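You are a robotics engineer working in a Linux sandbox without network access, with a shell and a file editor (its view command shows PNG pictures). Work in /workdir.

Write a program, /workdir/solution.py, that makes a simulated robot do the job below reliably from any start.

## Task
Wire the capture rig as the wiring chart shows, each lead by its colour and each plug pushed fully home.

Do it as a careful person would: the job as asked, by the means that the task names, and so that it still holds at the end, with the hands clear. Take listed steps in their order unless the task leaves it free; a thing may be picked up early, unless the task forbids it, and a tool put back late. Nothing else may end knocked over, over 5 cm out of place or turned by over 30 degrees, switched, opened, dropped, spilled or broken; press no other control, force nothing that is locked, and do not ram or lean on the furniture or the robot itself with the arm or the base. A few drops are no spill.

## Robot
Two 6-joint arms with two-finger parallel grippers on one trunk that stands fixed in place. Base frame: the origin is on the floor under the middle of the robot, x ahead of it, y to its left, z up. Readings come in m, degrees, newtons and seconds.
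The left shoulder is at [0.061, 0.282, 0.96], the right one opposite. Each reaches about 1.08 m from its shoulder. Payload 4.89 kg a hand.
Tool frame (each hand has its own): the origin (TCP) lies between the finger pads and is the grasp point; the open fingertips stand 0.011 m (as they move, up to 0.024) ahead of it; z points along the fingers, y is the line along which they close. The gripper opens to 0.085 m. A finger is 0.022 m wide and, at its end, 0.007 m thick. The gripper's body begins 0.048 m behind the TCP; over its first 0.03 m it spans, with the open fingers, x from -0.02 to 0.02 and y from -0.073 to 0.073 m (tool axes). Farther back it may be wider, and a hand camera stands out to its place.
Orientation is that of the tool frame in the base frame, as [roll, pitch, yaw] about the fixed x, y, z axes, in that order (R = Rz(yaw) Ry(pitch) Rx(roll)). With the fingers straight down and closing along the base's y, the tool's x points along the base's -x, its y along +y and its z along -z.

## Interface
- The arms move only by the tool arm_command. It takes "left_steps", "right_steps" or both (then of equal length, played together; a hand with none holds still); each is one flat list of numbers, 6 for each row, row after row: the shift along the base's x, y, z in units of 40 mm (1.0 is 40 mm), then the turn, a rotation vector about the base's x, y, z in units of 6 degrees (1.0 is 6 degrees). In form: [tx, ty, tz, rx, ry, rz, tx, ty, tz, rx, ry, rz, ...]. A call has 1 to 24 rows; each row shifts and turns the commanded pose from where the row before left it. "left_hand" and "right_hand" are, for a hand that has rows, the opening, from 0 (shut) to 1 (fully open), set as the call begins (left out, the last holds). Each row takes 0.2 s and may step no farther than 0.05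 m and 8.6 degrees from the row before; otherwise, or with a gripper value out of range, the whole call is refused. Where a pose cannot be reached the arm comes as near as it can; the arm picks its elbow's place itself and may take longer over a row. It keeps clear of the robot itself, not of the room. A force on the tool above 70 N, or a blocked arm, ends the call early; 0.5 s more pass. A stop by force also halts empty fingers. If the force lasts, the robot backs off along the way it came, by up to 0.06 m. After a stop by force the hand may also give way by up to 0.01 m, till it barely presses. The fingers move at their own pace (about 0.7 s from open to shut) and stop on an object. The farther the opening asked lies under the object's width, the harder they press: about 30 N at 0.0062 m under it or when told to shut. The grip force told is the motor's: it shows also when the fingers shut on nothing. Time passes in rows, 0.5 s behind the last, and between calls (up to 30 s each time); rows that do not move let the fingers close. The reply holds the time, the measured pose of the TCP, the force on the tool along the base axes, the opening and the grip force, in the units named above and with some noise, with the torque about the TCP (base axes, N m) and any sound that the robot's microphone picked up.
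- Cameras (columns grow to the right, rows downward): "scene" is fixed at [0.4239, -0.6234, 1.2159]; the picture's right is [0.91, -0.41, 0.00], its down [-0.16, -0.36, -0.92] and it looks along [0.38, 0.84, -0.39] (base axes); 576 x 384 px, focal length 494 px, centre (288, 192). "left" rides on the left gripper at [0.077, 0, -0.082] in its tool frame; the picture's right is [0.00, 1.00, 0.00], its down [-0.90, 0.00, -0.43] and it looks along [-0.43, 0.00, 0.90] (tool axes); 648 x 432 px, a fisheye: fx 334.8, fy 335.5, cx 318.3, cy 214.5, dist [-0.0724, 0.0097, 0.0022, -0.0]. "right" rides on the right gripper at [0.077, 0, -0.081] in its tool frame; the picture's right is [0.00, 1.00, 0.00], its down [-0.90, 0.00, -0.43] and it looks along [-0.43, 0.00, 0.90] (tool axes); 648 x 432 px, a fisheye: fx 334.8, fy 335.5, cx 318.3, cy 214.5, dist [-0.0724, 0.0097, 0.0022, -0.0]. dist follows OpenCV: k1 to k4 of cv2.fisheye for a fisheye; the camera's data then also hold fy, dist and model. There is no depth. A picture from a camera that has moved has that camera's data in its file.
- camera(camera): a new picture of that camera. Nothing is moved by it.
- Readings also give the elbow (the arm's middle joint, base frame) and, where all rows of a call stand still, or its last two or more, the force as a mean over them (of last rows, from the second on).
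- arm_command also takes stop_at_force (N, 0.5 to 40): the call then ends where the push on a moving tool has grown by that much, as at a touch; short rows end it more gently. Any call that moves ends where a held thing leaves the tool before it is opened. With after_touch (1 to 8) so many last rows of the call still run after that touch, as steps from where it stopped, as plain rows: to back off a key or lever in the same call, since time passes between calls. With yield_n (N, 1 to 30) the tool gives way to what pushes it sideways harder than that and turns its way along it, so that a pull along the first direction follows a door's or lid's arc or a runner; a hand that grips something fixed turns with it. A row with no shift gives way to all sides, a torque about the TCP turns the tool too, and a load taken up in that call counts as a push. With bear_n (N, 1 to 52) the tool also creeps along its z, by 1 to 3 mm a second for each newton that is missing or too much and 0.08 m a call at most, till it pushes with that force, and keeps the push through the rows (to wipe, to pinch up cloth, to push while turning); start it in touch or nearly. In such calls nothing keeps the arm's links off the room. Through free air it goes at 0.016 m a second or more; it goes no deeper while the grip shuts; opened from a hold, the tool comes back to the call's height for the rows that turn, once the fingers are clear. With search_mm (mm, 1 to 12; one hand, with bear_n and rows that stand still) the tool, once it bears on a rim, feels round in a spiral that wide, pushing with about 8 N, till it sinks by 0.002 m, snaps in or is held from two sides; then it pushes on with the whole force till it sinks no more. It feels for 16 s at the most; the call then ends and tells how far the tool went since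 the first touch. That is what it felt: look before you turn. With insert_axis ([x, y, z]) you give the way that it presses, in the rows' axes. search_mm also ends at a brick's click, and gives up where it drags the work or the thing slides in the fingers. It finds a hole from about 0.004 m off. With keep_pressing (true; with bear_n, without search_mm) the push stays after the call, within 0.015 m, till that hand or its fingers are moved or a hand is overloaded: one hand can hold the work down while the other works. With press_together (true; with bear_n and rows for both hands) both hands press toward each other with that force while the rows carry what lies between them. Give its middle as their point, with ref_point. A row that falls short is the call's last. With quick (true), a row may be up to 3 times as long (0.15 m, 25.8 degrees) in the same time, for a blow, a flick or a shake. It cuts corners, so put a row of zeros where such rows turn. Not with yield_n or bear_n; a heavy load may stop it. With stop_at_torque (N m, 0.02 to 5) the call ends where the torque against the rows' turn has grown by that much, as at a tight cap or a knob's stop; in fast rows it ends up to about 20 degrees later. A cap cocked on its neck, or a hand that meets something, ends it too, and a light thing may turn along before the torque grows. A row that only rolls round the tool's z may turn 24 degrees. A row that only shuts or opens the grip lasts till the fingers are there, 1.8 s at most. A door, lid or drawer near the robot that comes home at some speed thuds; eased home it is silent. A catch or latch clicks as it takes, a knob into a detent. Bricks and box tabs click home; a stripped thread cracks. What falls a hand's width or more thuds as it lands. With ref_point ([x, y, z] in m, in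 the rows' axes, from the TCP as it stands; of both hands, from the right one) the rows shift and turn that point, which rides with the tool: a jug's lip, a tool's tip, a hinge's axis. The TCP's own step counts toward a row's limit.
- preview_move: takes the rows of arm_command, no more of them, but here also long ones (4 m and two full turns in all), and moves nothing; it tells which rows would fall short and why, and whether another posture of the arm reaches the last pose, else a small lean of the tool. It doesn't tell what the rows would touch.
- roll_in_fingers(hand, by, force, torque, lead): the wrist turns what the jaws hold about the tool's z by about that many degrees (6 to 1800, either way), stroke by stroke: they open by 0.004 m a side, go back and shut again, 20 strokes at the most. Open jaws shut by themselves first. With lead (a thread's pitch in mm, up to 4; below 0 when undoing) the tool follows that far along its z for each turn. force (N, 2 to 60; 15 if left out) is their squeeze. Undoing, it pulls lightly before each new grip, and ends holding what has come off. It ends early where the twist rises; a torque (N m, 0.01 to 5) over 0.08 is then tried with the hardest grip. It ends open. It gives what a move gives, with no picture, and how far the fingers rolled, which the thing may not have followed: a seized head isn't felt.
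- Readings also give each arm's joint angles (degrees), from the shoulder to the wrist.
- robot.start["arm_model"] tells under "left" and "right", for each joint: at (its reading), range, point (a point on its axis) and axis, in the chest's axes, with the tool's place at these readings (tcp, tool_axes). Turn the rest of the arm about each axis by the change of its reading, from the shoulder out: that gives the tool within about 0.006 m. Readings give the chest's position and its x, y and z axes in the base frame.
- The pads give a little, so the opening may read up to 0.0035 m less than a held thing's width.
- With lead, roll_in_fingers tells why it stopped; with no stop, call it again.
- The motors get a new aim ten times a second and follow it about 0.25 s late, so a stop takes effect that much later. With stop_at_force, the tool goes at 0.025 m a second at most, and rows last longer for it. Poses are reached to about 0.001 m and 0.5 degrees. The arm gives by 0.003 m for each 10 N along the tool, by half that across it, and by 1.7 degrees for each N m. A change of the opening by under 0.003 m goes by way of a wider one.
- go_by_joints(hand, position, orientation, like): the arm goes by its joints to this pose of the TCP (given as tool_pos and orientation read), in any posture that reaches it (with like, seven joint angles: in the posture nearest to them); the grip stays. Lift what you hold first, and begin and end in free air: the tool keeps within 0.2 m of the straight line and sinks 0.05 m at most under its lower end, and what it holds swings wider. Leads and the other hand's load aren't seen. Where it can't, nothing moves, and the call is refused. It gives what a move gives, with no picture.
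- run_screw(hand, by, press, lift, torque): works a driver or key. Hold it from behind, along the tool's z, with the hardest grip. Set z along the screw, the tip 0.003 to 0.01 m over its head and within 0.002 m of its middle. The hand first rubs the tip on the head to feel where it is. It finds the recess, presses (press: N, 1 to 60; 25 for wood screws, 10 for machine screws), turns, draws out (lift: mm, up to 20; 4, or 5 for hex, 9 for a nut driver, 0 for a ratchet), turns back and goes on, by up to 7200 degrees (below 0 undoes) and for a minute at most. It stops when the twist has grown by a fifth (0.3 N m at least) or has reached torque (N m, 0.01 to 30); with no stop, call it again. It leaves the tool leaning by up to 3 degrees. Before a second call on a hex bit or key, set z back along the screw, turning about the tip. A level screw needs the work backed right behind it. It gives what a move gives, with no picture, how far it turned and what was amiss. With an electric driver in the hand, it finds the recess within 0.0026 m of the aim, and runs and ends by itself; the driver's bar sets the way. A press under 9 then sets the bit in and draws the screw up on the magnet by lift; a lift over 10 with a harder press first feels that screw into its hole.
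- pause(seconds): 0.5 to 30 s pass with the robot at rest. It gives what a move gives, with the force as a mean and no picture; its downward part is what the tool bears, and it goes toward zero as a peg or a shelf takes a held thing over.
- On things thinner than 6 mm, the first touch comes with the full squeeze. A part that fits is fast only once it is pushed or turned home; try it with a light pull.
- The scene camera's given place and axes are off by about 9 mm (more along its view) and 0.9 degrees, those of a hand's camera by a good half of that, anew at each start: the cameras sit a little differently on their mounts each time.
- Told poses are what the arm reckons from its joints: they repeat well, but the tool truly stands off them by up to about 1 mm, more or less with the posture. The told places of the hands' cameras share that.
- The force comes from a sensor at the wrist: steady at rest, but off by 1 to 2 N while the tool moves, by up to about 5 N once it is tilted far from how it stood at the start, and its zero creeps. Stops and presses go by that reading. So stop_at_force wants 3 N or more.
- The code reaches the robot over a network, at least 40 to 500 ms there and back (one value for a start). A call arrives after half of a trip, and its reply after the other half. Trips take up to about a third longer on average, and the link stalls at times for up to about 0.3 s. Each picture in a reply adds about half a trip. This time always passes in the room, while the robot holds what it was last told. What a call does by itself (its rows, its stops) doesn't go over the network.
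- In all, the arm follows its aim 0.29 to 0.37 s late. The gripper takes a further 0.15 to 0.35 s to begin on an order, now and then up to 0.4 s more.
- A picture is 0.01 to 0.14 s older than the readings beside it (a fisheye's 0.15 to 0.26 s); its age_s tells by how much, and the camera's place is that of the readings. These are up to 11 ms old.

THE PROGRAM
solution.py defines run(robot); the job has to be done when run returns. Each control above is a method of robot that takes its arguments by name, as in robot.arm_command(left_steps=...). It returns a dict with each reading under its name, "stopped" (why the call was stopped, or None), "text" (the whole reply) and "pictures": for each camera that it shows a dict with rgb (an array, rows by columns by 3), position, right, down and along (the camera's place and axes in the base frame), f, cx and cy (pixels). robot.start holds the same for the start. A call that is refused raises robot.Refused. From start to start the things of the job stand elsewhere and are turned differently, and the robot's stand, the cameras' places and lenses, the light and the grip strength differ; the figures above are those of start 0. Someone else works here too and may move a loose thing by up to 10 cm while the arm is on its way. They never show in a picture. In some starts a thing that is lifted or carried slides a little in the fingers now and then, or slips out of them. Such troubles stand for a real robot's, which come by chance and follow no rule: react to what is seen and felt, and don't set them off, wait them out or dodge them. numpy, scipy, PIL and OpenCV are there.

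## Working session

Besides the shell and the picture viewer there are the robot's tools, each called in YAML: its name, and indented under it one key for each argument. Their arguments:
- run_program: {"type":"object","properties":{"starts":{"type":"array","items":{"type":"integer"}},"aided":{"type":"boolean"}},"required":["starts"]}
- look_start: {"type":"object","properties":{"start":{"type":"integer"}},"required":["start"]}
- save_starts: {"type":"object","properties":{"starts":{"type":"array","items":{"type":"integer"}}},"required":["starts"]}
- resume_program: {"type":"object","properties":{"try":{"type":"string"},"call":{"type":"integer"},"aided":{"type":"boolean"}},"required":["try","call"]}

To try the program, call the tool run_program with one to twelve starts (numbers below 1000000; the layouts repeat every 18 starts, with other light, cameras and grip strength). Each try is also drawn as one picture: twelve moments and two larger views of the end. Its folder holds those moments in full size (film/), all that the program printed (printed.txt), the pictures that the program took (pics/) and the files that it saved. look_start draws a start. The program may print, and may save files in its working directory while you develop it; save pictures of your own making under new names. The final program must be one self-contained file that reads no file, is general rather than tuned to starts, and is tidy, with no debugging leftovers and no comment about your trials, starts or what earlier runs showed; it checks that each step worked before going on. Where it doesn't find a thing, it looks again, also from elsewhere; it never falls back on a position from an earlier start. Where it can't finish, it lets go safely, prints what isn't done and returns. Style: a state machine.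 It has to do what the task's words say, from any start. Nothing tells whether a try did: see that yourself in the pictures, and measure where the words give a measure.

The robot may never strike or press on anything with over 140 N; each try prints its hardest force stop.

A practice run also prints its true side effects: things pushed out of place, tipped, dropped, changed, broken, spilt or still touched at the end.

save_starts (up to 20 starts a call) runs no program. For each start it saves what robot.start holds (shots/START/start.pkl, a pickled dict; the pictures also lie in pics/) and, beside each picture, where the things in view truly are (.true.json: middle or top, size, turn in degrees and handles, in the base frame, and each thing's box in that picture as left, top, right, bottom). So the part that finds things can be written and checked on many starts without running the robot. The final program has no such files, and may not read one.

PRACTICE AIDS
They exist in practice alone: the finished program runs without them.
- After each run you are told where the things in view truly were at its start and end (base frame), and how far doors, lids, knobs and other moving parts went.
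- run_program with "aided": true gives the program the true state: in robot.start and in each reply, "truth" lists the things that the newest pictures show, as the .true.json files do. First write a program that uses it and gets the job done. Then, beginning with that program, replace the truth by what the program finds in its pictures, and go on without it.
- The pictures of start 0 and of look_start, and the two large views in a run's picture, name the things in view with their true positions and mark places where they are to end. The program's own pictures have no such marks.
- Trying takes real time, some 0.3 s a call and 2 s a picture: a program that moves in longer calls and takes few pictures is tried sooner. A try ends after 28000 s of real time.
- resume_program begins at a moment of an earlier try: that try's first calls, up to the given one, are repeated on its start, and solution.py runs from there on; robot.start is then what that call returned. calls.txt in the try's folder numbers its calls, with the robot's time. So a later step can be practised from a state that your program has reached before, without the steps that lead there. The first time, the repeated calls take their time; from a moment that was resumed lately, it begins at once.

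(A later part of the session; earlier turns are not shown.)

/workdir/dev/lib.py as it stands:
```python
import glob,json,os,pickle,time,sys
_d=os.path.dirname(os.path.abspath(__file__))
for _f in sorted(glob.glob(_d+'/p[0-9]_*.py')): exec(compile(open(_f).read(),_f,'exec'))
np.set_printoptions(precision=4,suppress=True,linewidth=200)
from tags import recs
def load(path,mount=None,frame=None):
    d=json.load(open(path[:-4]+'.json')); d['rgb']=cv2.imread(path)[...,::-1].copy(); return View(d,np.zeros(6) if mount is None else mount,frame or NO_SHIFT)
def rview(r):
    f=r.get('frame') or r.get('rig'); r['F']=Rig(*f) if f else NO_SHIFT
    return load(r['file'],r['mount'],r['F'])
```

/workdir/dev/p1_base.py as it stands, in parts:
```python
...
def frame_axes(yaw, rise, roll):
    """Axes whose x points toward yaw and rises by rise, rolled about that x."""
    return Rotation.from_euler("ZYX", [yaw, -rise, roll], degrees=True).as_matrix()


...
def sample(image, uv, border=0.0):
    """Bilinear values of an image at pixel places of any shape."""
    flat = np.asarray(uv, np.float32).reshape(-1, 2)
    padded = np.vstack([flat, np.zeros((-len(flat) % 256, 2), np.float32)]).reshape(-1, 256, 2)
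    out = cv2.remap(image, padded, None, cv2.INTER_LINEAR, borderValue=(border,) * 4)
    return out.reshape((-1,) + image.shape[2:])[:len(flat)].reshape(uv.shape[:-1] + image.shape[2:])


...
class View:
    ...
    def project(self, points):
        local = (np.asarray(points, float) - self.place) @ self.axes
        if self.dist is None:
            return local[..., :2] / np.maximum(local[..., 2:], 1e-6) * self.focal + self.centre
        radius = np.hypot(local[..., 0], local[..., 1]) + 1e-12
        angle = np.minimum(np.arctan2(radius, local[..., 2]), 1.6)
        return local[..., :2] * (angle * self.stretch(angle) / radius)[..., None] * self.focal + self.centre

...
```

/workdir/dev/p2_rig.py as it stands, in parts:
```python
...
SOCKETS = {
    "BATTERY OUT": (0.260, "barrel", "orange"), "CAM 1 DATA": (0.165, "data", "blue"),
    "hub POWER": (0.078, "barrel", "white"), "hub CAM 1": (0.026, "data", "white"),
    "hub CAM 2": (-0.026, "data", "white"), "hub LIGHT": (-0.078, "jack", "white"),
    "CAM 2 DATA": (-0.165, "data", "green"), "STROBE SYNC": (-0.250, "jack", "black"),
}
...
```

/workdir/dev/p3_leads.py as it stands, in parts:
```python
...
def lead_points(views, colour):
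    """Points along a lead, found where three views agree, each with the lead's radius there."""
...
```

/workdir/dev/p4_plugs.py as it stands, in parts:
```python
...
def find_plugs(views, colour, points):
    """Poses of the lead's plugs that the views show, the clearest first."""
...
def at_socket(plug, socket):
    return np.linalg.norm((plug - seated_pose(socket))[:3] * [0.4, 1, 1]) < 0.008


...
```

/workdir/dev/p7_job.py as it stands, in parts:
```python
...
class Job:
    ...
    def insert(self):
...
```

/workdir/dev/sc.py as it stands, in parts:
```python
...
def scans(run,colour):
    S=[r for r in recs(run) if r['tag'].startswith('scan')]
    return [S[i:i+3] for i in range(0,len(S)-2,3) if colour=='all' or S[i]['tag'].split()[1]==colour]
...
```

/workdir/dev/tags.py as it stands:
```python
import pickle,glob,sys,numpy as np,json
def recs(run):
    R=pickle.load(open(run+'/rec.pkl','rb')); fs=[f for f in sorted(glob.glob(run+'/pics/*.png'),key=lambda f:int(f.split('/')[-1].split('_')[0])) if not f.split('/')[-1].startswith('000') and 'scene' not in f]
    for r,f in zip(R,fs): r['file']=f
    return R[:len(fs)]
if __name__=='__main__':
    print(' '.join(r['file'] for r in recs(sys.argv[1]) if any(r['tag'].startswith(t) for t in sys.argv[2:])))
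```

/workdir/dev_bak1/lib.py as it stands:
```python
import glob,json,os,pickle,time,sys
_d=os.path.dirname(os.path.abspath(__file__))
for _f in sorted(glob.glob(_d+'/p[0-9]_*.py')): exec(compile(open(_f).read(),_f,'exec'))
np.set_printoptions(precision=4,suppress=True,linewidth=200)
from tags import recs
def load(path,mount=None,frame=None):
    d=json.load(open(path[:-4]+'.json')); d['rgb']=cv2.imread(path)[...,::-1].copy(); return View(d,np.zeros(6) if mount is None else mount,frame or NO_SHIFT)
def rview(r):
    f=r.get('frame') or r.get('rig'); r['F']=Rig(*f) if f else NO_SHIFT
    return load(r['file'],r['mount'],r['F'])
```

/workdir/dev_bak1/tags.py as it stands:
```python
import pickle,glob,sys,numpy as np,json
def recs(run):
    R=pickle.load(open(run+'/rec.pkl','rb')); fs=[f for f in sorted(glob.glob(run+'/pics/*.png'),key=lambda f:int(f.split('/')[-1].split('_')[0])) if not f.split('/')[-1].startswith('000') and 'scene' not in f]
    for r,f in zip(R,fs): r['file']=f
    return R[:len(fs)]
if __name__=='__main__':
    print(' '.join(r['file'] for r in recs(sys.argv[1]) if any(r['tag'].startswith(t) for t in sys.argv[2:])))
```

View /workdir/v/a.png

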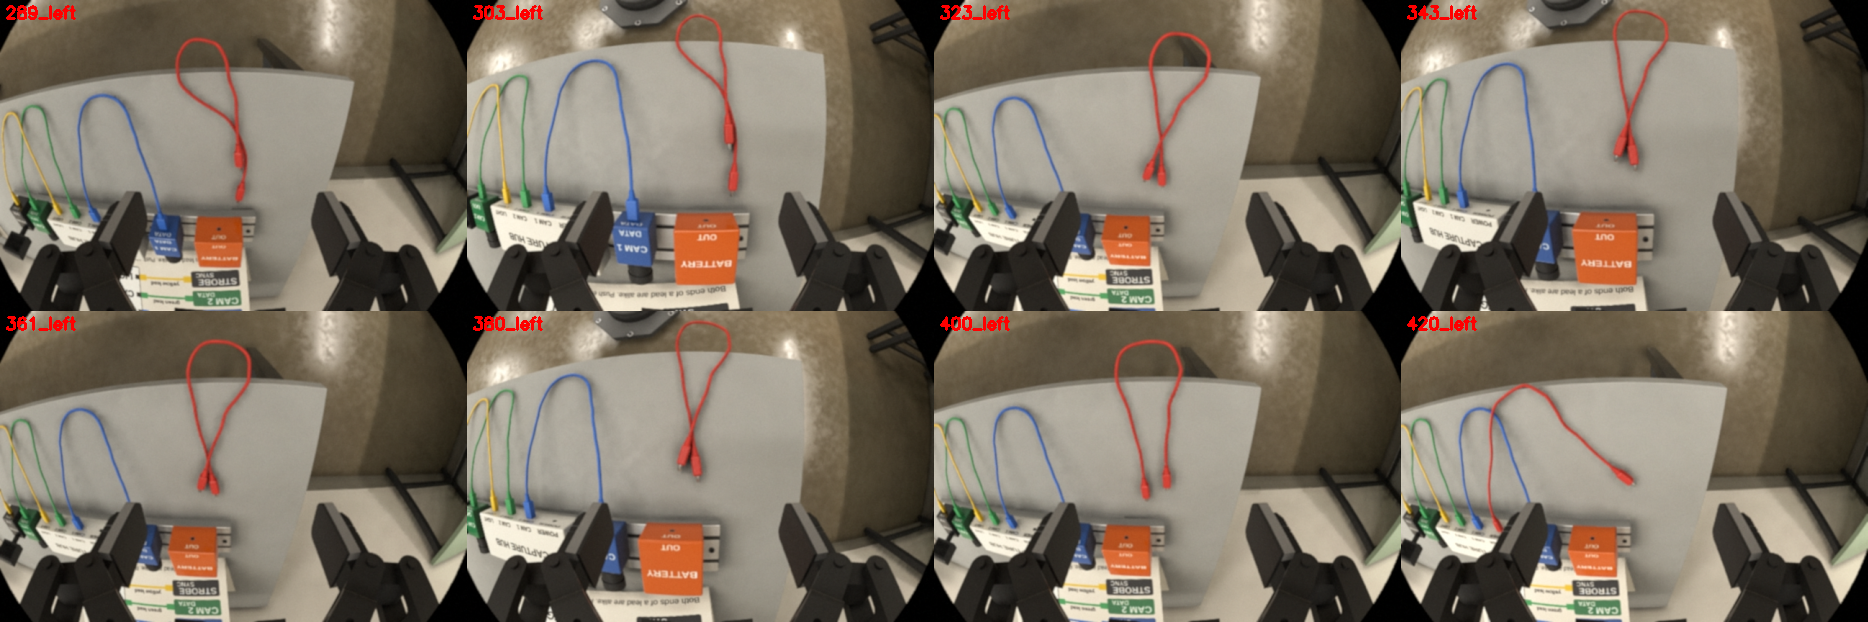

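```bash
cd /workdir; cat > dev/landed.py <<'E'
import sys,glob,pickle,re,numpy as np
np.set_printoptions(precision=3,suppress=True,linewidth=200)
L={"yellow": -0.30, "green": -0.09, "red": 0.30, "blue": 0.09}
for run in sorted(glob.glob(sys.argv[1])):
    S=[pickle.loads(b) for b in pickle.load(open(run+'/states.pkl','rb'))]; seen=set(); o=[]
    for s in S:
        j=s['job']
        if s['state']=='PLAN_PLUG' and j['colour'] not in seen:
            seen.add(j['colour']); P=sorted(j['plugs'],key=lambda p:p[1])
            o.append(j['colour'][0]+' '+' '.join(f"({p[0]*1e3:.0f},{(p[1]-L[j['colour']])*1e3:.0f},{p[3]:.0f})" for p in P))
    print(run[-11:],' | '.join(o))
E
python3 dev/landed.py 'runs/012_*'; python3 dev/landed.py 'runs/013_*'; grep -h -B1 -A1 "it sank\|snapped\|felt round" runs/0*/log.txt | sed -e 's/stop:.*| heard//' -e 's/  */ /g' | cut -c1-150 | head -40; grep -h SHORT runs/013_*/log.txt | wc -l;  grep -h ERROR runs/013_*/log.txt | wc -l
```

```text
012_start31 g (-59,-50,-5) (-71,42,-2) | b (-74,-68,-0) (-54,31,5) | y (-78,-18,2) (-65,83,10) | r (-222,81,93) (-207,111,81)
012_start38 g (-60,-42,-10) (-64,44,-6) | b (-71,-60,-0) (-58,38,3) | y (-73,-86,-8) (-53,4,-7) | r (-65,-88,-22) (-69,26,-9)
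012_start40 g (-61,-46,-4) (-69,45,-1) | b (-72,-57,0) (-59,36,2) | y (-56,9,4) (-67,31,11) | r (-94,20,10) (-40,27,9)
012_start41 g (-55,-24,10) (-74,41,4) | b (-75,-71,-1) (-55,34,3) | y (-69,-26,9) (-56,40,2) | r (-56,-40,-5) (-71,53,1)
012_start42 g (-57,-63,-3) (-68,27,1) | b (-68,-48,19) (-62,36,13) | y (-84,-117,-24) (-59,77,12) | r (-56,-39,-4) (-67,61,5)
012_start46 g (-56,-21,2) (-70,48,-0) | b (-69,-32,5) (-59,42,8) | y (-95,-42,-12) (-95,13,3) | r (-55,-34,-2) (-69,22,-8)
012_start47 g (-57,-39,-1) (-72,44,-3) | b (-75,-64,-3) (-55,36,0) | y (-72,-33,8) (-55,32,-2) | r (-53,-36,-7) (-74,49,-5)
012_start48 g (-64,-36,-10) (-66,32,-14) | b (-76,-66,0) (-55,34,5) | y (-68,-38,6) (-62,76,15) | r (-55,-9,3) (-71,62,2)
012_start50 g (-58,-34,35) (-81,25,27) | b (-73,-66,0) (-54,33,5) | y (-72,-2,35) (-65,64,27) | r (-52,-4,5) (-69,56,1)
012_start51 g (-60,-79,-6) (-66,13,2) | b (-74,-61,2) (-58,35,7) | y (-67,-61,-3) (-59,35,1) | r (-57,-60,-20) (-78,14,-19)
012_start52 g (-58,-38,-6) (-68,-9,-19) | b (-73,-51,6) (-55,41,9) | y (-70,-62,-1) (-52,11,-6) | r (-53,6,7) (-68,62,4)
012_start53 g (-61,-40,-6) (-67,44,-6) | b (-79,-69,-2) (-55,22,8) | y (-66,-16,8) (-59,52,0) | r (-56,-35,-6) (-68,43,-3)
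013_start18 g (-69,-44,-6) (-60,51,-2) | b (-63,-42,4) (-66,47,4) | y (-63,-56,-3) (-63,40,-1) | r (-59,-39,-1) (-63,14,-5)
013_start21 g (-59,-40,-0) (-68,39,-4) | b (-61,-48,-0) (-68,42,1) | y (-59,-31,7) (-63,31,2) | r (-57,-51,-6) (-67,30,-4)
013_start25 g (-62,-45,-1) (-65,48,-0) | b (-63,-44,2) (-64,48,3) | y (-63,-42,13) (-66,73,24) | r (-57,-30,1) (-67,66,8)
013_start27 g (-62,-52,-1) (-68,30,-4) | b (-96,-38,41) (-89,63,44) | y (-63,-44,-1) (-60,20,-8) | r (-59,-27,3) (-67,48,2)
013_start44 g (-59,-37,1) (-66,34,-5) | b (-64,-48,-1) (-66,46,0) | y (-63,-52,3) (-63,48,5) | r (-57,-14,6) (-68,49,-0)
013_start49 g (-53,-46,11) (-108,-4,12) | b (-61,-47,0) (-68,44,0) | y (-71,-76,-19) (-64,55,-3) | r (-62,-32,1) (-61,36,2)
013_start58 g (-62,-37,1) (-65,33,-3) | b (-62,-41,2) (-69,48,-2) | y (-68,-63,-3) (-61,7,-11) | r (-25,-12,-7) (-107,-10,9)
013_start64 g (-59,-47,-1) (-68,35,-2) | b (-64,-28,6) (-65,58,3) | y (-60,11,21) (-71,43,-1) | r (-74,-112,-26) (-68,26,-6)
013_start67 g (-61,-43,-5) (-66,39,-1) | b (-68,-57,-2) (-62,53,2) | y (-67,-54,-13) (-67,34,-10) | r (-91,-35,-14) (-49,87,3)
013_start69 g (-66,-43,-3) (-63,43,1) | b (-62,-40,1) (-66,43,-0) | y (-66,-12,11) (-71,96,17) | r (-61,-25,2) (-63,46,1)
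013_start71 g (-60,-46,-10) (-62,48,-4) | b (-69,-50,-1) (-62,42,-5) | y (-63,-8,12) (-63,57,7) | r (-57,3,11) (-67,48,1)
013_start76 g (-63,-35,2) (-64,42,-2) | b (-69,-47,-0) (-64,37,-7) | y (-66,-58,-6) (-69,97,17) | r (-183,-20,-163) (-29,-7,-9)
chest axes: [[1.0, 0.0, 0.0001], [0.0
in stopped in row 3 (right hand): it sank and bears again, or is held from two sides; the commanded pose is now the measured one [15.6779 0.1526 1.778
[(array([-0.0122, -0.0785, 0.0019]), -90.0, 88), (array([-0.0942, -0.3545, -0.0431]), -140.0, 90)]
--
chest axes: [[1.0, 0.0, 0.0001], [0.0, 1.0, 
in stopped in row 3 (left hand): it sank and bears again, or is held from two sides; the commanded pose is now the measured one [13.3652 0.0346 -0.014
[(array([-0.0246, 0.1671, -0.0366]), -86.0, 89), (array([-0.0139, 0.0271, -0.0006]), -90.0, 87)]
--
chest axes: [[1.0, 0.0, 0.0001], [0.0, 1.0, 
in stopped in row 3 (left hand): it sank and bears again, or is held from two sides; the commanded pose is now the measured one [11.1877 0.1323 -0.188
[(array([-0.0148, 0.0791, -0.0016]), -90.0, 89), (array([-0.0892, 0.3353, -0.0456]), -41.0, 90)]
--
chest axes: [[1.0, 0.0, 0.0001], [0.0, 
in stopped in row 3 (right hand): it sank and bears again, or is held from two sides; the commanded pose is now the measured one [14.2556 -0.8817 1.97
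[(array([-0.0121, -0.165 , -0.0007]), -90.0, 90), (array([-0.0135, -0.026 , 0.0013]), -90.0, 83)]
--
chest axes: [[1.0, 0.0, 0.0001], [0.0, 1.0, 0
in stopped in row 3 (right hand): it sank and bears again, or is held from two sides; the commanded pose is now the measured one [16.2355 -0.1818 0.24
[(array([-0.0124, -0.078 , 0.0003]), -90.0, 88), (array([-0.0856, -0.3342, -0.0447]), -136.0, 90)]
--
chest axes: [[1.0, 0.0, 0.0001], [0.0, 1.0, 0.0
in stopped in row 3 (left hand): it sank and bears again, or is held from two sides; the commanded pose is now the measured one [11.1345 -0.2955 0.893
[(array([-0.0156, 0.0784, -0.0001]), -90.0, 87), (array([-0.0937, 0.3344, -0.0451]), -40.0, 90)]
--
 call 139 [-0.0314 -0.1654 0.0187 -0.0844 10. 0. ] gap 0.0148 F [-0.6, 1.3, -1.3]
 call 140 snap [-0.0194 -0.1651 0.0206 0.0156 6.1 -0.3 ] gap 0.0148 F [-3.0, -0.2, -0.2]
[138-142 t=327 cpu=0.0] insert right -> CHECK snap
--
 call 195 [-0.0313 0.0262 0.0197 0.0753 10. -0.2 ] gap 0.0152 F [0.6, 0.1, 3.2]
 call 196 snap [-0.0189 0.0258 0.0219 -0.1247 5.4 0.7 ] gap 0.0152 F [-3.7, 0.9, 1.4]
[194-198 t=442 cpu=0.0] insert left -> CHECK snap
--
 call 141 [-0.0313 -0.1649 0.0199 -0.1892 9.8 -0. ] gap 0.0148 F [-0.4, -0.5, -0.7]
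 call 142 snap [-0.0189 -0.1652 0.0214 0.1108 6.8 0. ] gap 0.0148 F [-2.5, 0.3, 0.4]
[140-144 t=324 cpu=0.0] insert right -> CHECK snap
--
 call 158 [-0.031 -0.0265 0.02 -0.0892 10.2 -0.1 ] gap 0.0152 F [-1.0, 0.1, -0.3]
 call 159 snap [-0.0189 -0.0259 0.0211 -0.2892 7.4 -0.3 ] gap 0.0152 F [-3.5, 0.0, 0.4]
[157-161 t=359 cpu=0.0] insert right -> CHECK snap
--
0
0
```

```bash
cd /workdir; cat > dev/t18.py <<'E'
import sys; sys.path.insert(0,'dev')
import lib
from sc import *
out=[]; orig=lib.fit_plug
def spy(views,colour,guess,leeway,*a):
    x,s=orig(views,colour,guess,leeway,*a); cur.append((x,s)); return x,s
lib.fit_plug=spy
for spec in sys.argv[1:]:
    run,colour=spec.split(':')
    for i,rs in enumerate(scans('runs/'+run,colour)):
        views=[rview(r) for r in rs]; pts=lead_points(views,colour); cur=[]; find_plugs(views,colour,pts)
        for x,s in cur:
            if s<=0.5 or any(at_socket(x,k) for k in SOCKETS): continue
            A=frame_axes(x[3],0,0); U,V=np.mgrid[0.03:-0.07:125j,0.03:-0.03:75j]
            crop=np.hstack([sample(v.rgb,v.project(x[:3]+U[...,None]*A[:,0]+V[...,None]*A[:,1]))[...,::-1] for v in views[:2]])
            out.append((s,spec,i,x,crop))
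pickle.dump(out,open('v/t18.pkl','wb'))
E
time python3 dev/t18.py 013_start76:red 013_start58:red 012_start40:yellow 012_start40:red 012_start31:red 013_start49:red 013_start49:green 013_start64:yellow 013_start64:red 013_start27:blue 012_start52:green 013_start69:green
python3 - <<'E'
import pickle,cv2,numpy as np
o=sorted(pickle.load(open('/workdir/v/t18.pkl','rb')),key=lambda t:t[0]); print(len(o),np.round([t[0] for t in o][::8],2))
ims=[]
for s,spec,i,x,c in o[:60]:
    c=np.ascontiguousarray(c); cv2.putText(c,f'{s:.2f}',(2,14),0,.5,(0,0,0),2); ims.append(cv2.copyMakeBorder(c,0,4,0,4,0))
cv2.imwrite('/workdir/v/a.png',np.vstack([np.hstack(ims[i:i+10]) for i in range(0,60,10)]))
E
```

```text
151 [0.52 0.6  0.74 0.91 0.94 0.95 0.97 0.97 0.98 0.98 0.98 0.98 0.99 0.99
 0.99 1.   1.   1.   1.  ]
real	0m56.731s
user	0m59.168s
sys	0m1.093s
```

View /workdir/v/a.png

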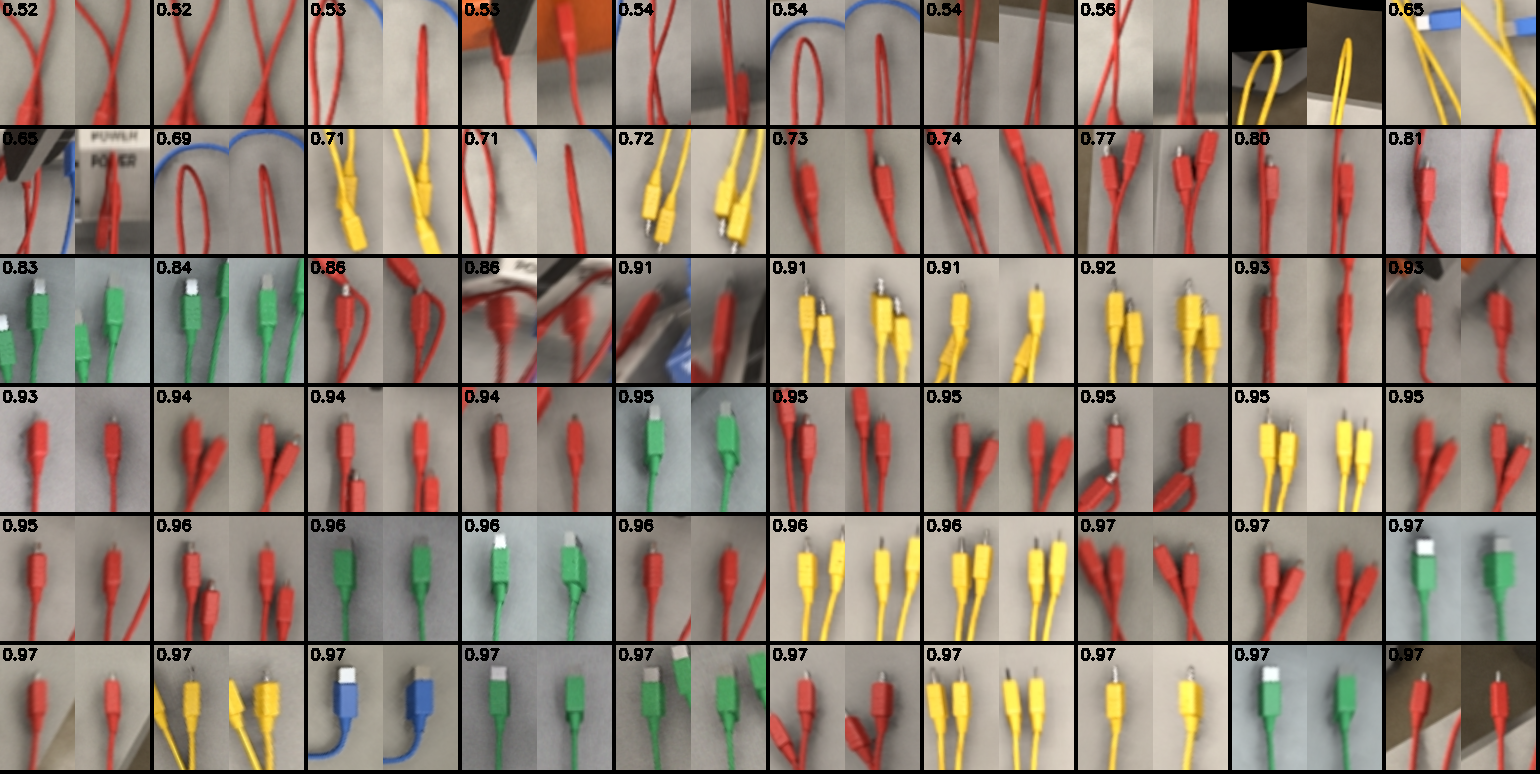

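```bash
cd /workdir && wc -l dev/p*.py && cat dev/p1_base.py dev/p2_rig.py
```

```text
  125 dev/p1_base.py
  163 dev/p2_rig.py
  117 dev/p3_leads.py
  161 dev/p4_plugs.py
  126 dev/p5_arm.py
  271 dev/p6_grasps.py
  409 dev/p7_job.py
 1372 total
"""Wire the capture rig: four leads, eight plugs, as the wiring chart shows.

Each hand first calibrates its camera on the sockets of the rig. The leads are then sorted: each
is lifted by its middle and laid down in a lane of its own, with its plugs toward the rig. Plug by
plug, a hand then takes the plug, pushes it into its socket till it clicks, and looks whether it
is fully home. At the end all sockets are looked at once more.
"""
import heapq
from collections import Counter
from dataclasses import dataclass
from enum import Enum, auto

import cv2
import numpy as np
from scipy import ndimage
from scipy.optimize import approx_fprime, least_squares
from scipy.spatial import cKDTree
from scipy.spatial.transform import Rotation

MM = 0.001
UP = np.array([0.0, 0.0, 1.0])
HANDS = ("left", "right")


def turn(axis, degrees):
    return Rotation.from_euler(axis, degrees, degrees=True).as_matrix()


def heading(yaw):
    return np.array([np.cos(np.radians(yaw)), np.sin(np.radians(yaw)), 0.0])


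def yaw_of(vector):
    return float(np.degrees(np.arctan2(vector[1], vector[0])))


def wrap(degrees):
    return (degrees + 180.0) % 360.0 - 180.0


def unit(vector):
    return vector / np.maximum(np.linalg.norm(vector, axis=-1, keepdims=True), 1e-12)


def frame_axes(yaw, rise, roll):
    """Axes whose x points toward yaw and rises by rise, rolled about that x."""
    return Rotation.from_euler("ZYX", [yaw, -rise, roll], degrees=True).as_matrix()


def frame_angles(axes):
    return Rotation.from_matrix(axes).as_euler("ZYX", degrees=True) * [1, -1, 1]


def sample(image, uv, border=0.0):
    """Bilinear values of an image at pixel places of any shape."""
    flat = np.asarray(uv, np.float32).reshape(-1, 2)
    padded = np.vstack([flat, np.zeros((-len(flat) % 256, 2), np.float32)]).reshape(-1, 256, 2)
    out = cv2.remap(image, padded, None, cv2.INTER_LINEAR, borderValue=(border,) * 4)
    return out.reshape((-1,) + image.shape[2:])[:len(flat)].reshape(uv.shape[:-1] + image.shape[2:])


# ---------------------------------------------------------------------------------------------
# Pictures
# ---------------------------------------------------------------------------------------------

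class View:
    """A picture with its camera, placed in frame. mount corrects the told place and axes."""

    def __init__(self, data, mount, frame):
        self.rgb = np.asarray(data["rgb"])
        self.told_place = frame.to_local(data["position"])
        left, _, right = np.linalg.svd(np.array([data["right"], data["down"], data["along"]], float).T)
        self.told_axes = frame.axes.T @ left @ right
        self.focal = np.array([data["f"], data.get("fy", data["f"])], float)
        self.centre = np.array([data["cx"], data["cy"]], float)
        self.dist = np.array(data["dist"], float) if data.get("model") == "fisheye" else None
        self.size = np.array(self.rgb.shape[1::-1])
        self.cache = {}
        self.set_mount(mount)

    def set_mount(self, mount):
        self.place = self.told_place + self.told_axes @ mount[:3]
        self.axes = self.told_axes @ Rotation.from_rotvec(mount[3:]).as_matrix()

    def stretch(self, angle):
        square, k = angle * angle, self.dist
        return 1 + square * (k[0] + square * (k[1] + square * (k[2] + square * k[3])))

    def project(self, points):
        local = (np.asarray(points, float) - self.place) @ self.axes
        if self.dist is None:
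            return local[..., :2] / np.maximum(local[..., 2:], 1e-6) * self.focal + self.centre
        radius = np.hypot(local[..., 0], local[..., 1]) + 1e-12
        angle = np.minimum(np.arctan2(radius, local[..., 2]), 1.6)
        return local[..., :2] * (angle * self.stretch(angle) / radius)[..., None] * self.focal + self.centre

    def rays(self, uv):
        flat = (np.asarray(uv, float) - self.centre) / self.focal
        if self.dist is None:
            return unit(np.concatenate([flat, np.ones_like(flat[..., :1])], -1)) @ self.axes.T
        radius = np.linalg.norm(flat, axis=-1, keepdims=True) + 1e-12
        angle = radius
        for _ in range(8):
            angle = radius / self.stretch(angle)
        return np.concatenate([flat / radius * np.sin(angle), np.cos(angle)], -1) @ self.axes.T

    def at_height(self, uv, z):
        rays = self.rays(uv)
        return self.place + rays * ((z - self.place[2]) / np.minimum(rays[..., 2], -1e-3))[..., None]

    def shows(self, uv, margin=4):
        inside = np.all((uv > margin) & (uv < self.size - 1 - margin), -1)
        return inside & (np.linalg.norm((uv - self.centre) / self.focal, axis=-1) < 0.97)

    def balanced(self):
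        """The picture with its colour cast taken out, scaled so that the usual grey is 1."""
        if "balanced" not in self.cache:
            image = cv2.GaussianBlur(self.rgb.astype(np.float32), (0, 0), 0.6)
            pixels = image[::4, ::4].reshape(-1, 3)
            high, low = pixels.max(1), pixels.min(1)
            grey = pixels[(high - low < 0.3 * high) & (high > 70) & (high < 245)]
            grey = grey if len(grey) > 50 else pixels
            grey = grey[grey.sum(1) >= np.percentile(grey.sum(1), 35)]
            self.cache["balanced"] = image / np.maximum(np.median(grey, 0), 1).astype(np.float32)
        return self.cache["balanced"]


# ---------------------------------------------------------------------------------------------
# The rig
# ---------------------------------------------------------------------------------------------

# Sockets: place along the rail from the hub's middle (to the left), shape, colour of the case.
SOCKETS = {
    "BATTERY OUT": (0.260, "barrel", "orange"), "CAM 1 DATA": (0.165, "data", "blue"),
    "hub POWER": (0.078, "barrel", "white"), "hub CAM 1": (0.026, "data", "white"),
    "hub CAM 2": (-0.026, "data", "white"), "hub LIGHT": (-0.078, "jack", "white"),
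    "CAM 2 DATA": (-0.165, "data", "green"), "STROBE SYNC": (-0.250, "jack", "black"),
}
HUB_SOCKETS = [name for name in SOCKETS if name.startswith("hub")]
SOCKET_SIZE = {"barrel": (0.0066, 0.0066), "jack": (0.0048, 0.0048), "data": (0.0130, 0.0096)}
SOCKET_HEIGHT = 0.050
NOMINAL_TABLE = 0.740
# Cases: colour, middle along the rail, half width, depth, top over the sockets' line.
CASES = (("orange", 0.260, 0.040, 0.090, 0.030), ("blue", 0.165, 0.024, 0.055, 0.027),
         ("white", 0.0, 0.110, 0.080, 0.025), ("green", -0.165, 0.024, 0.055, 0.027),
         ("black", -0.250, 0.029, 0.058, 0.026))
RAIL_TOP, RAIL_HALF_LENGTH = -0.028, 0.320
PATCH_STEP = 0.25 * MM


class Rig:
    """The rig's frame: origin amid the hub's sockets, x into the fronts, y along the rail."""

    def __init__(self, origin, yaw):
        self.origin, self.yaw, self.axes = np.array(origin, float), float(yaw), turn("z", yaw)

    def to_base(self, local):
        return self.origin + np.asarray(local, float) @ self.axes.T

    def to_local(self, points):
        return (np.asarray(points, float) - self.origin) @ self.axes

    def socket(self, name):
        return self.to_base([0.0, SOCKETS[name][0], 0.0])


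NO_SHIFT = Rig([0.0, 0.0, 0.0], 0.0)


def case_maps(view):
    """For each case colour, how much each pixel looks like it (0 to 1)."""
    r, g, b = np.moveaxis(view.balanced(), -1, 0)
    high = np.maximum(np.maximum(r, g), b) + 0.05
    tint = (high - 0.05 - np.minimum(np.minimum(r, g), b)) / high
    plain = np.clip(1.5 - tint / 0.2, 0, 1)
    return {"orange": np.clip((r - np.maximum(g, b)) / high / 0.25 - 0.5, 0, 1),
            "blue": np.clip((b - np.maximum(r, g)) / high / 0.15 - 0.5, 0, 1),
            "green": np.clip((g - np.maximum(r, b)) / high / 0.12 - 0.5, 0, 1),
            "white": plain * np.clip(high / 0.3 - 1.5, 0, 1),
            "black": np.clip(2.5 - high / 0.25, 0, 1)}


def find_rig(view):
    """A rough place of the rig from its row of coloured cases, and how well they match (0 to 1)."""
    maps = {name: cv2.GaussianBlur(image, (0, 0), 1.5) for name, image in case_maps(view).items()}
    probes = []
    for colour, middle, half, depth, top in CASES:
        across = middle + np.linspace(-half + 0.005, half - 0.005, 4)
        inside = [[0.0, y, z] for y in across for z in (-0.022, -0.010, top - 0.018)]
        inside += [[x, y, top] for y in across[[0, 3]] for x in (0.008, depth - 0.008)]
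        outside = [[0.0, y, RAIL_TOP - 0.007] for y in across]
        probes.append((colour, np.array(inside), np.array(outside)))

    def match(places, yaw):
        total = 0.0
        for colour, inside, outside in probes:
            def mean(points):
                uv = view.project(places[:, None] + points @ turn("z", yaw).T)
                return sample(maps[colour], uv).mean(1)
            total = total + mean(inside) - (0.0 if colour == "white" else 0.6 * mean(outside))
        return total / len(probes)

    best, centre, yaw = 0.0, np.array([0.86, 0.0, NOMINAL_TABLE + SOCKET_HEIGHT]), 0.0
    for span_x, span_y, step, span_yaw, step_yaw in ((0.16, 0.26, 0.01, 16, 4), (0.012, 0.012, 0.002, 3, 1)):
        grid = np.mgrid[-span_x:span_x + 1e-9:step, -span_y:span_y + 1e-9:step, 0:1].reshape(3, -1).T + centre
        yaws = yaw + np.arange(-span_yaw, span_yaw + 1e-9, step_yaw)
        scores = np.array([match(grid, one) for one in yaws])
        row, column = np.unravel_index(scores.argmax(), scores.shape)
        best, centre, yaw = float(scores[row, column]), grid[column], yaws[row]
    return Rig(centre, yaw), best


def socket_pattern(name):
    """What a socket looks like in socket_match's patch: high on the socket."""
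    _, shape, case = SOCKETS[name]
    width, height = np.array(SOCKET_SIZE[shape]) + (0.0 if case == "white" else 1.2 * MM)
    half_y, half_z = (int(round((side / 2 + (0.0015 if shape == "data" else 0.003)) / PATCH_STEP))
                      for side in (width, height))
    z, y = np.mgrid[-half_z:half_z + 1, -half_y:half_y + 1] * PATCH_STEP
    if shape == "data":
        depth = np.minimum(width / 2 - np.abs(y), height / 2 - np.abs(z))
    else:
        depth = width / 2 - np.hypot(y, z)
    if case == "black":
        return np.exp(-((depth - 0.3 * MM) / (0.6 * MM)) ** 2).astype(np.float32)
    return (0.5 + 0.5 * np.tanh(depth / (0.5 * MM))).astype(np.float32)


def socket_match(view, rig, name, reach):
    """How well a socket matches at each shift (up, left) within reach of its expected place."""
    pattern, case = socket_pattern(name), SOCKETS[name][2]
    half_z, half_y = np.array(pattern.shape) // 2 + int(round(reach / PATCH_STEP))
    z, y = np.mgrid[-half_z:half_z + 1, -half_y:half_y + 1] * PATCH_STEP
    uv = view.project(rig.to_base(np.stack([0 * y, y + SOCKETS[name][0], z], -1)))
    r, g, b = np.moveaxis(sample(view.balanced(), uv), -1, 0)
    patch = {"white": -(r + g + b), "black": r + g + b, "orange": b - r, "blue": r - b, "green": r - g}[case]
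    return cv2.matchTemplate(np.ascontiguousarray(patch), pattern, cv2.TM_CCOEFF_NORMED)


def peak_shift(scores):
    """The best shift (left, up) in a map of socket_match, to a fraction of a step, and its score."""
    row, column = np.unravel_index(scores.argmax(), scores.shape)
    if not (0 < row < scores.shape[0] - 1 and 0 < column < scores.shape[1] - 1):
        return np.zeros(2), 0.0

    def fraction(before, peak, after):
        return 0.5 * (before - after) / min(before - 2 * peak + after, -1e-9)

    place = np.array([column + fraction(*scores[row, column - 1:column + 2]),
                      row + fraction(*scores[row - 1:row + 2, column])])
    return (place - np.array(scores.shape[::-1]) // 2) * PATCH_STEP, float(scores[row, column])


def spot_sockets(view, rig, reach, names=tuple(SOCKETS)):
    """Pixel places of the sockets that the picture shows clearly."""
    def clear(name):
        uv = view.project(rig.socket(name))
        return view.shows(uv, 14) and np.linalg.norm(rig.socket(name) - view.place) < 0.45

    if reach > 0.003:
        row = [np.maximum(socket_match(view, rig, name, reach), 0) for name in HUB_SOCKETS if clear(name)]
        if len(row) < 2:
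            return {}
        shift, _ = peak_shift(sum(ndimage.gaussian_filter(scores ** 2, 4) for scores in row))
        rig, reach = Rig(rig.to_base([0.0, *shift]), rig.yaw), 0.005
    found = {}
    for name in filter(clear, names):
        shift, score = peak_shift(socket_match(view, rig, name, reach))
        if score > (0.6 if SOCKETS[name][2] == "black" else 0.75):
            found[name] = view.project(rig.socket(name) + rig.axes @ [0.0, *shift])
    return found


def calibrate(views, spots, rig, mount):
    """The camera's mount and the rig's place that fit the spotted sockets best, and the misfit (px)."""
    def misfits(x):
        trial, errors = Rig(x[6:9], x[9]), []
        for view, found in zip(views, spots):
            view.set_mount(x[:6])
            if found:
                places = view.project(np.array([trial.socket(name) for name in found]))
                errors.append((places - np.array(list(found.values()))).ravel() / 0.4)
        height = (x[8] - NOMINAL_TABLE - SOCKET_HEIGHT) / 0.003
        return np.concatenate(errors + [x[:3] / 0.006, x[3:6] / 0.012, [height, (x[9] - rig.yaw) / 3]])

    fit = least_squares(misfits, np.r_[mount, rig.origin, rig.yaw], loss="soft_l1", x_scale=[MM] * 9 + [0.1])
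    errors = misfits(fit.x)[:-8] * 0.4
    return fit.x[:6], Rig(fit.x[6:9], fit.x[9]), float(np.sqrt(np.mean(np.minimum(errors ** 2, 9))))
```

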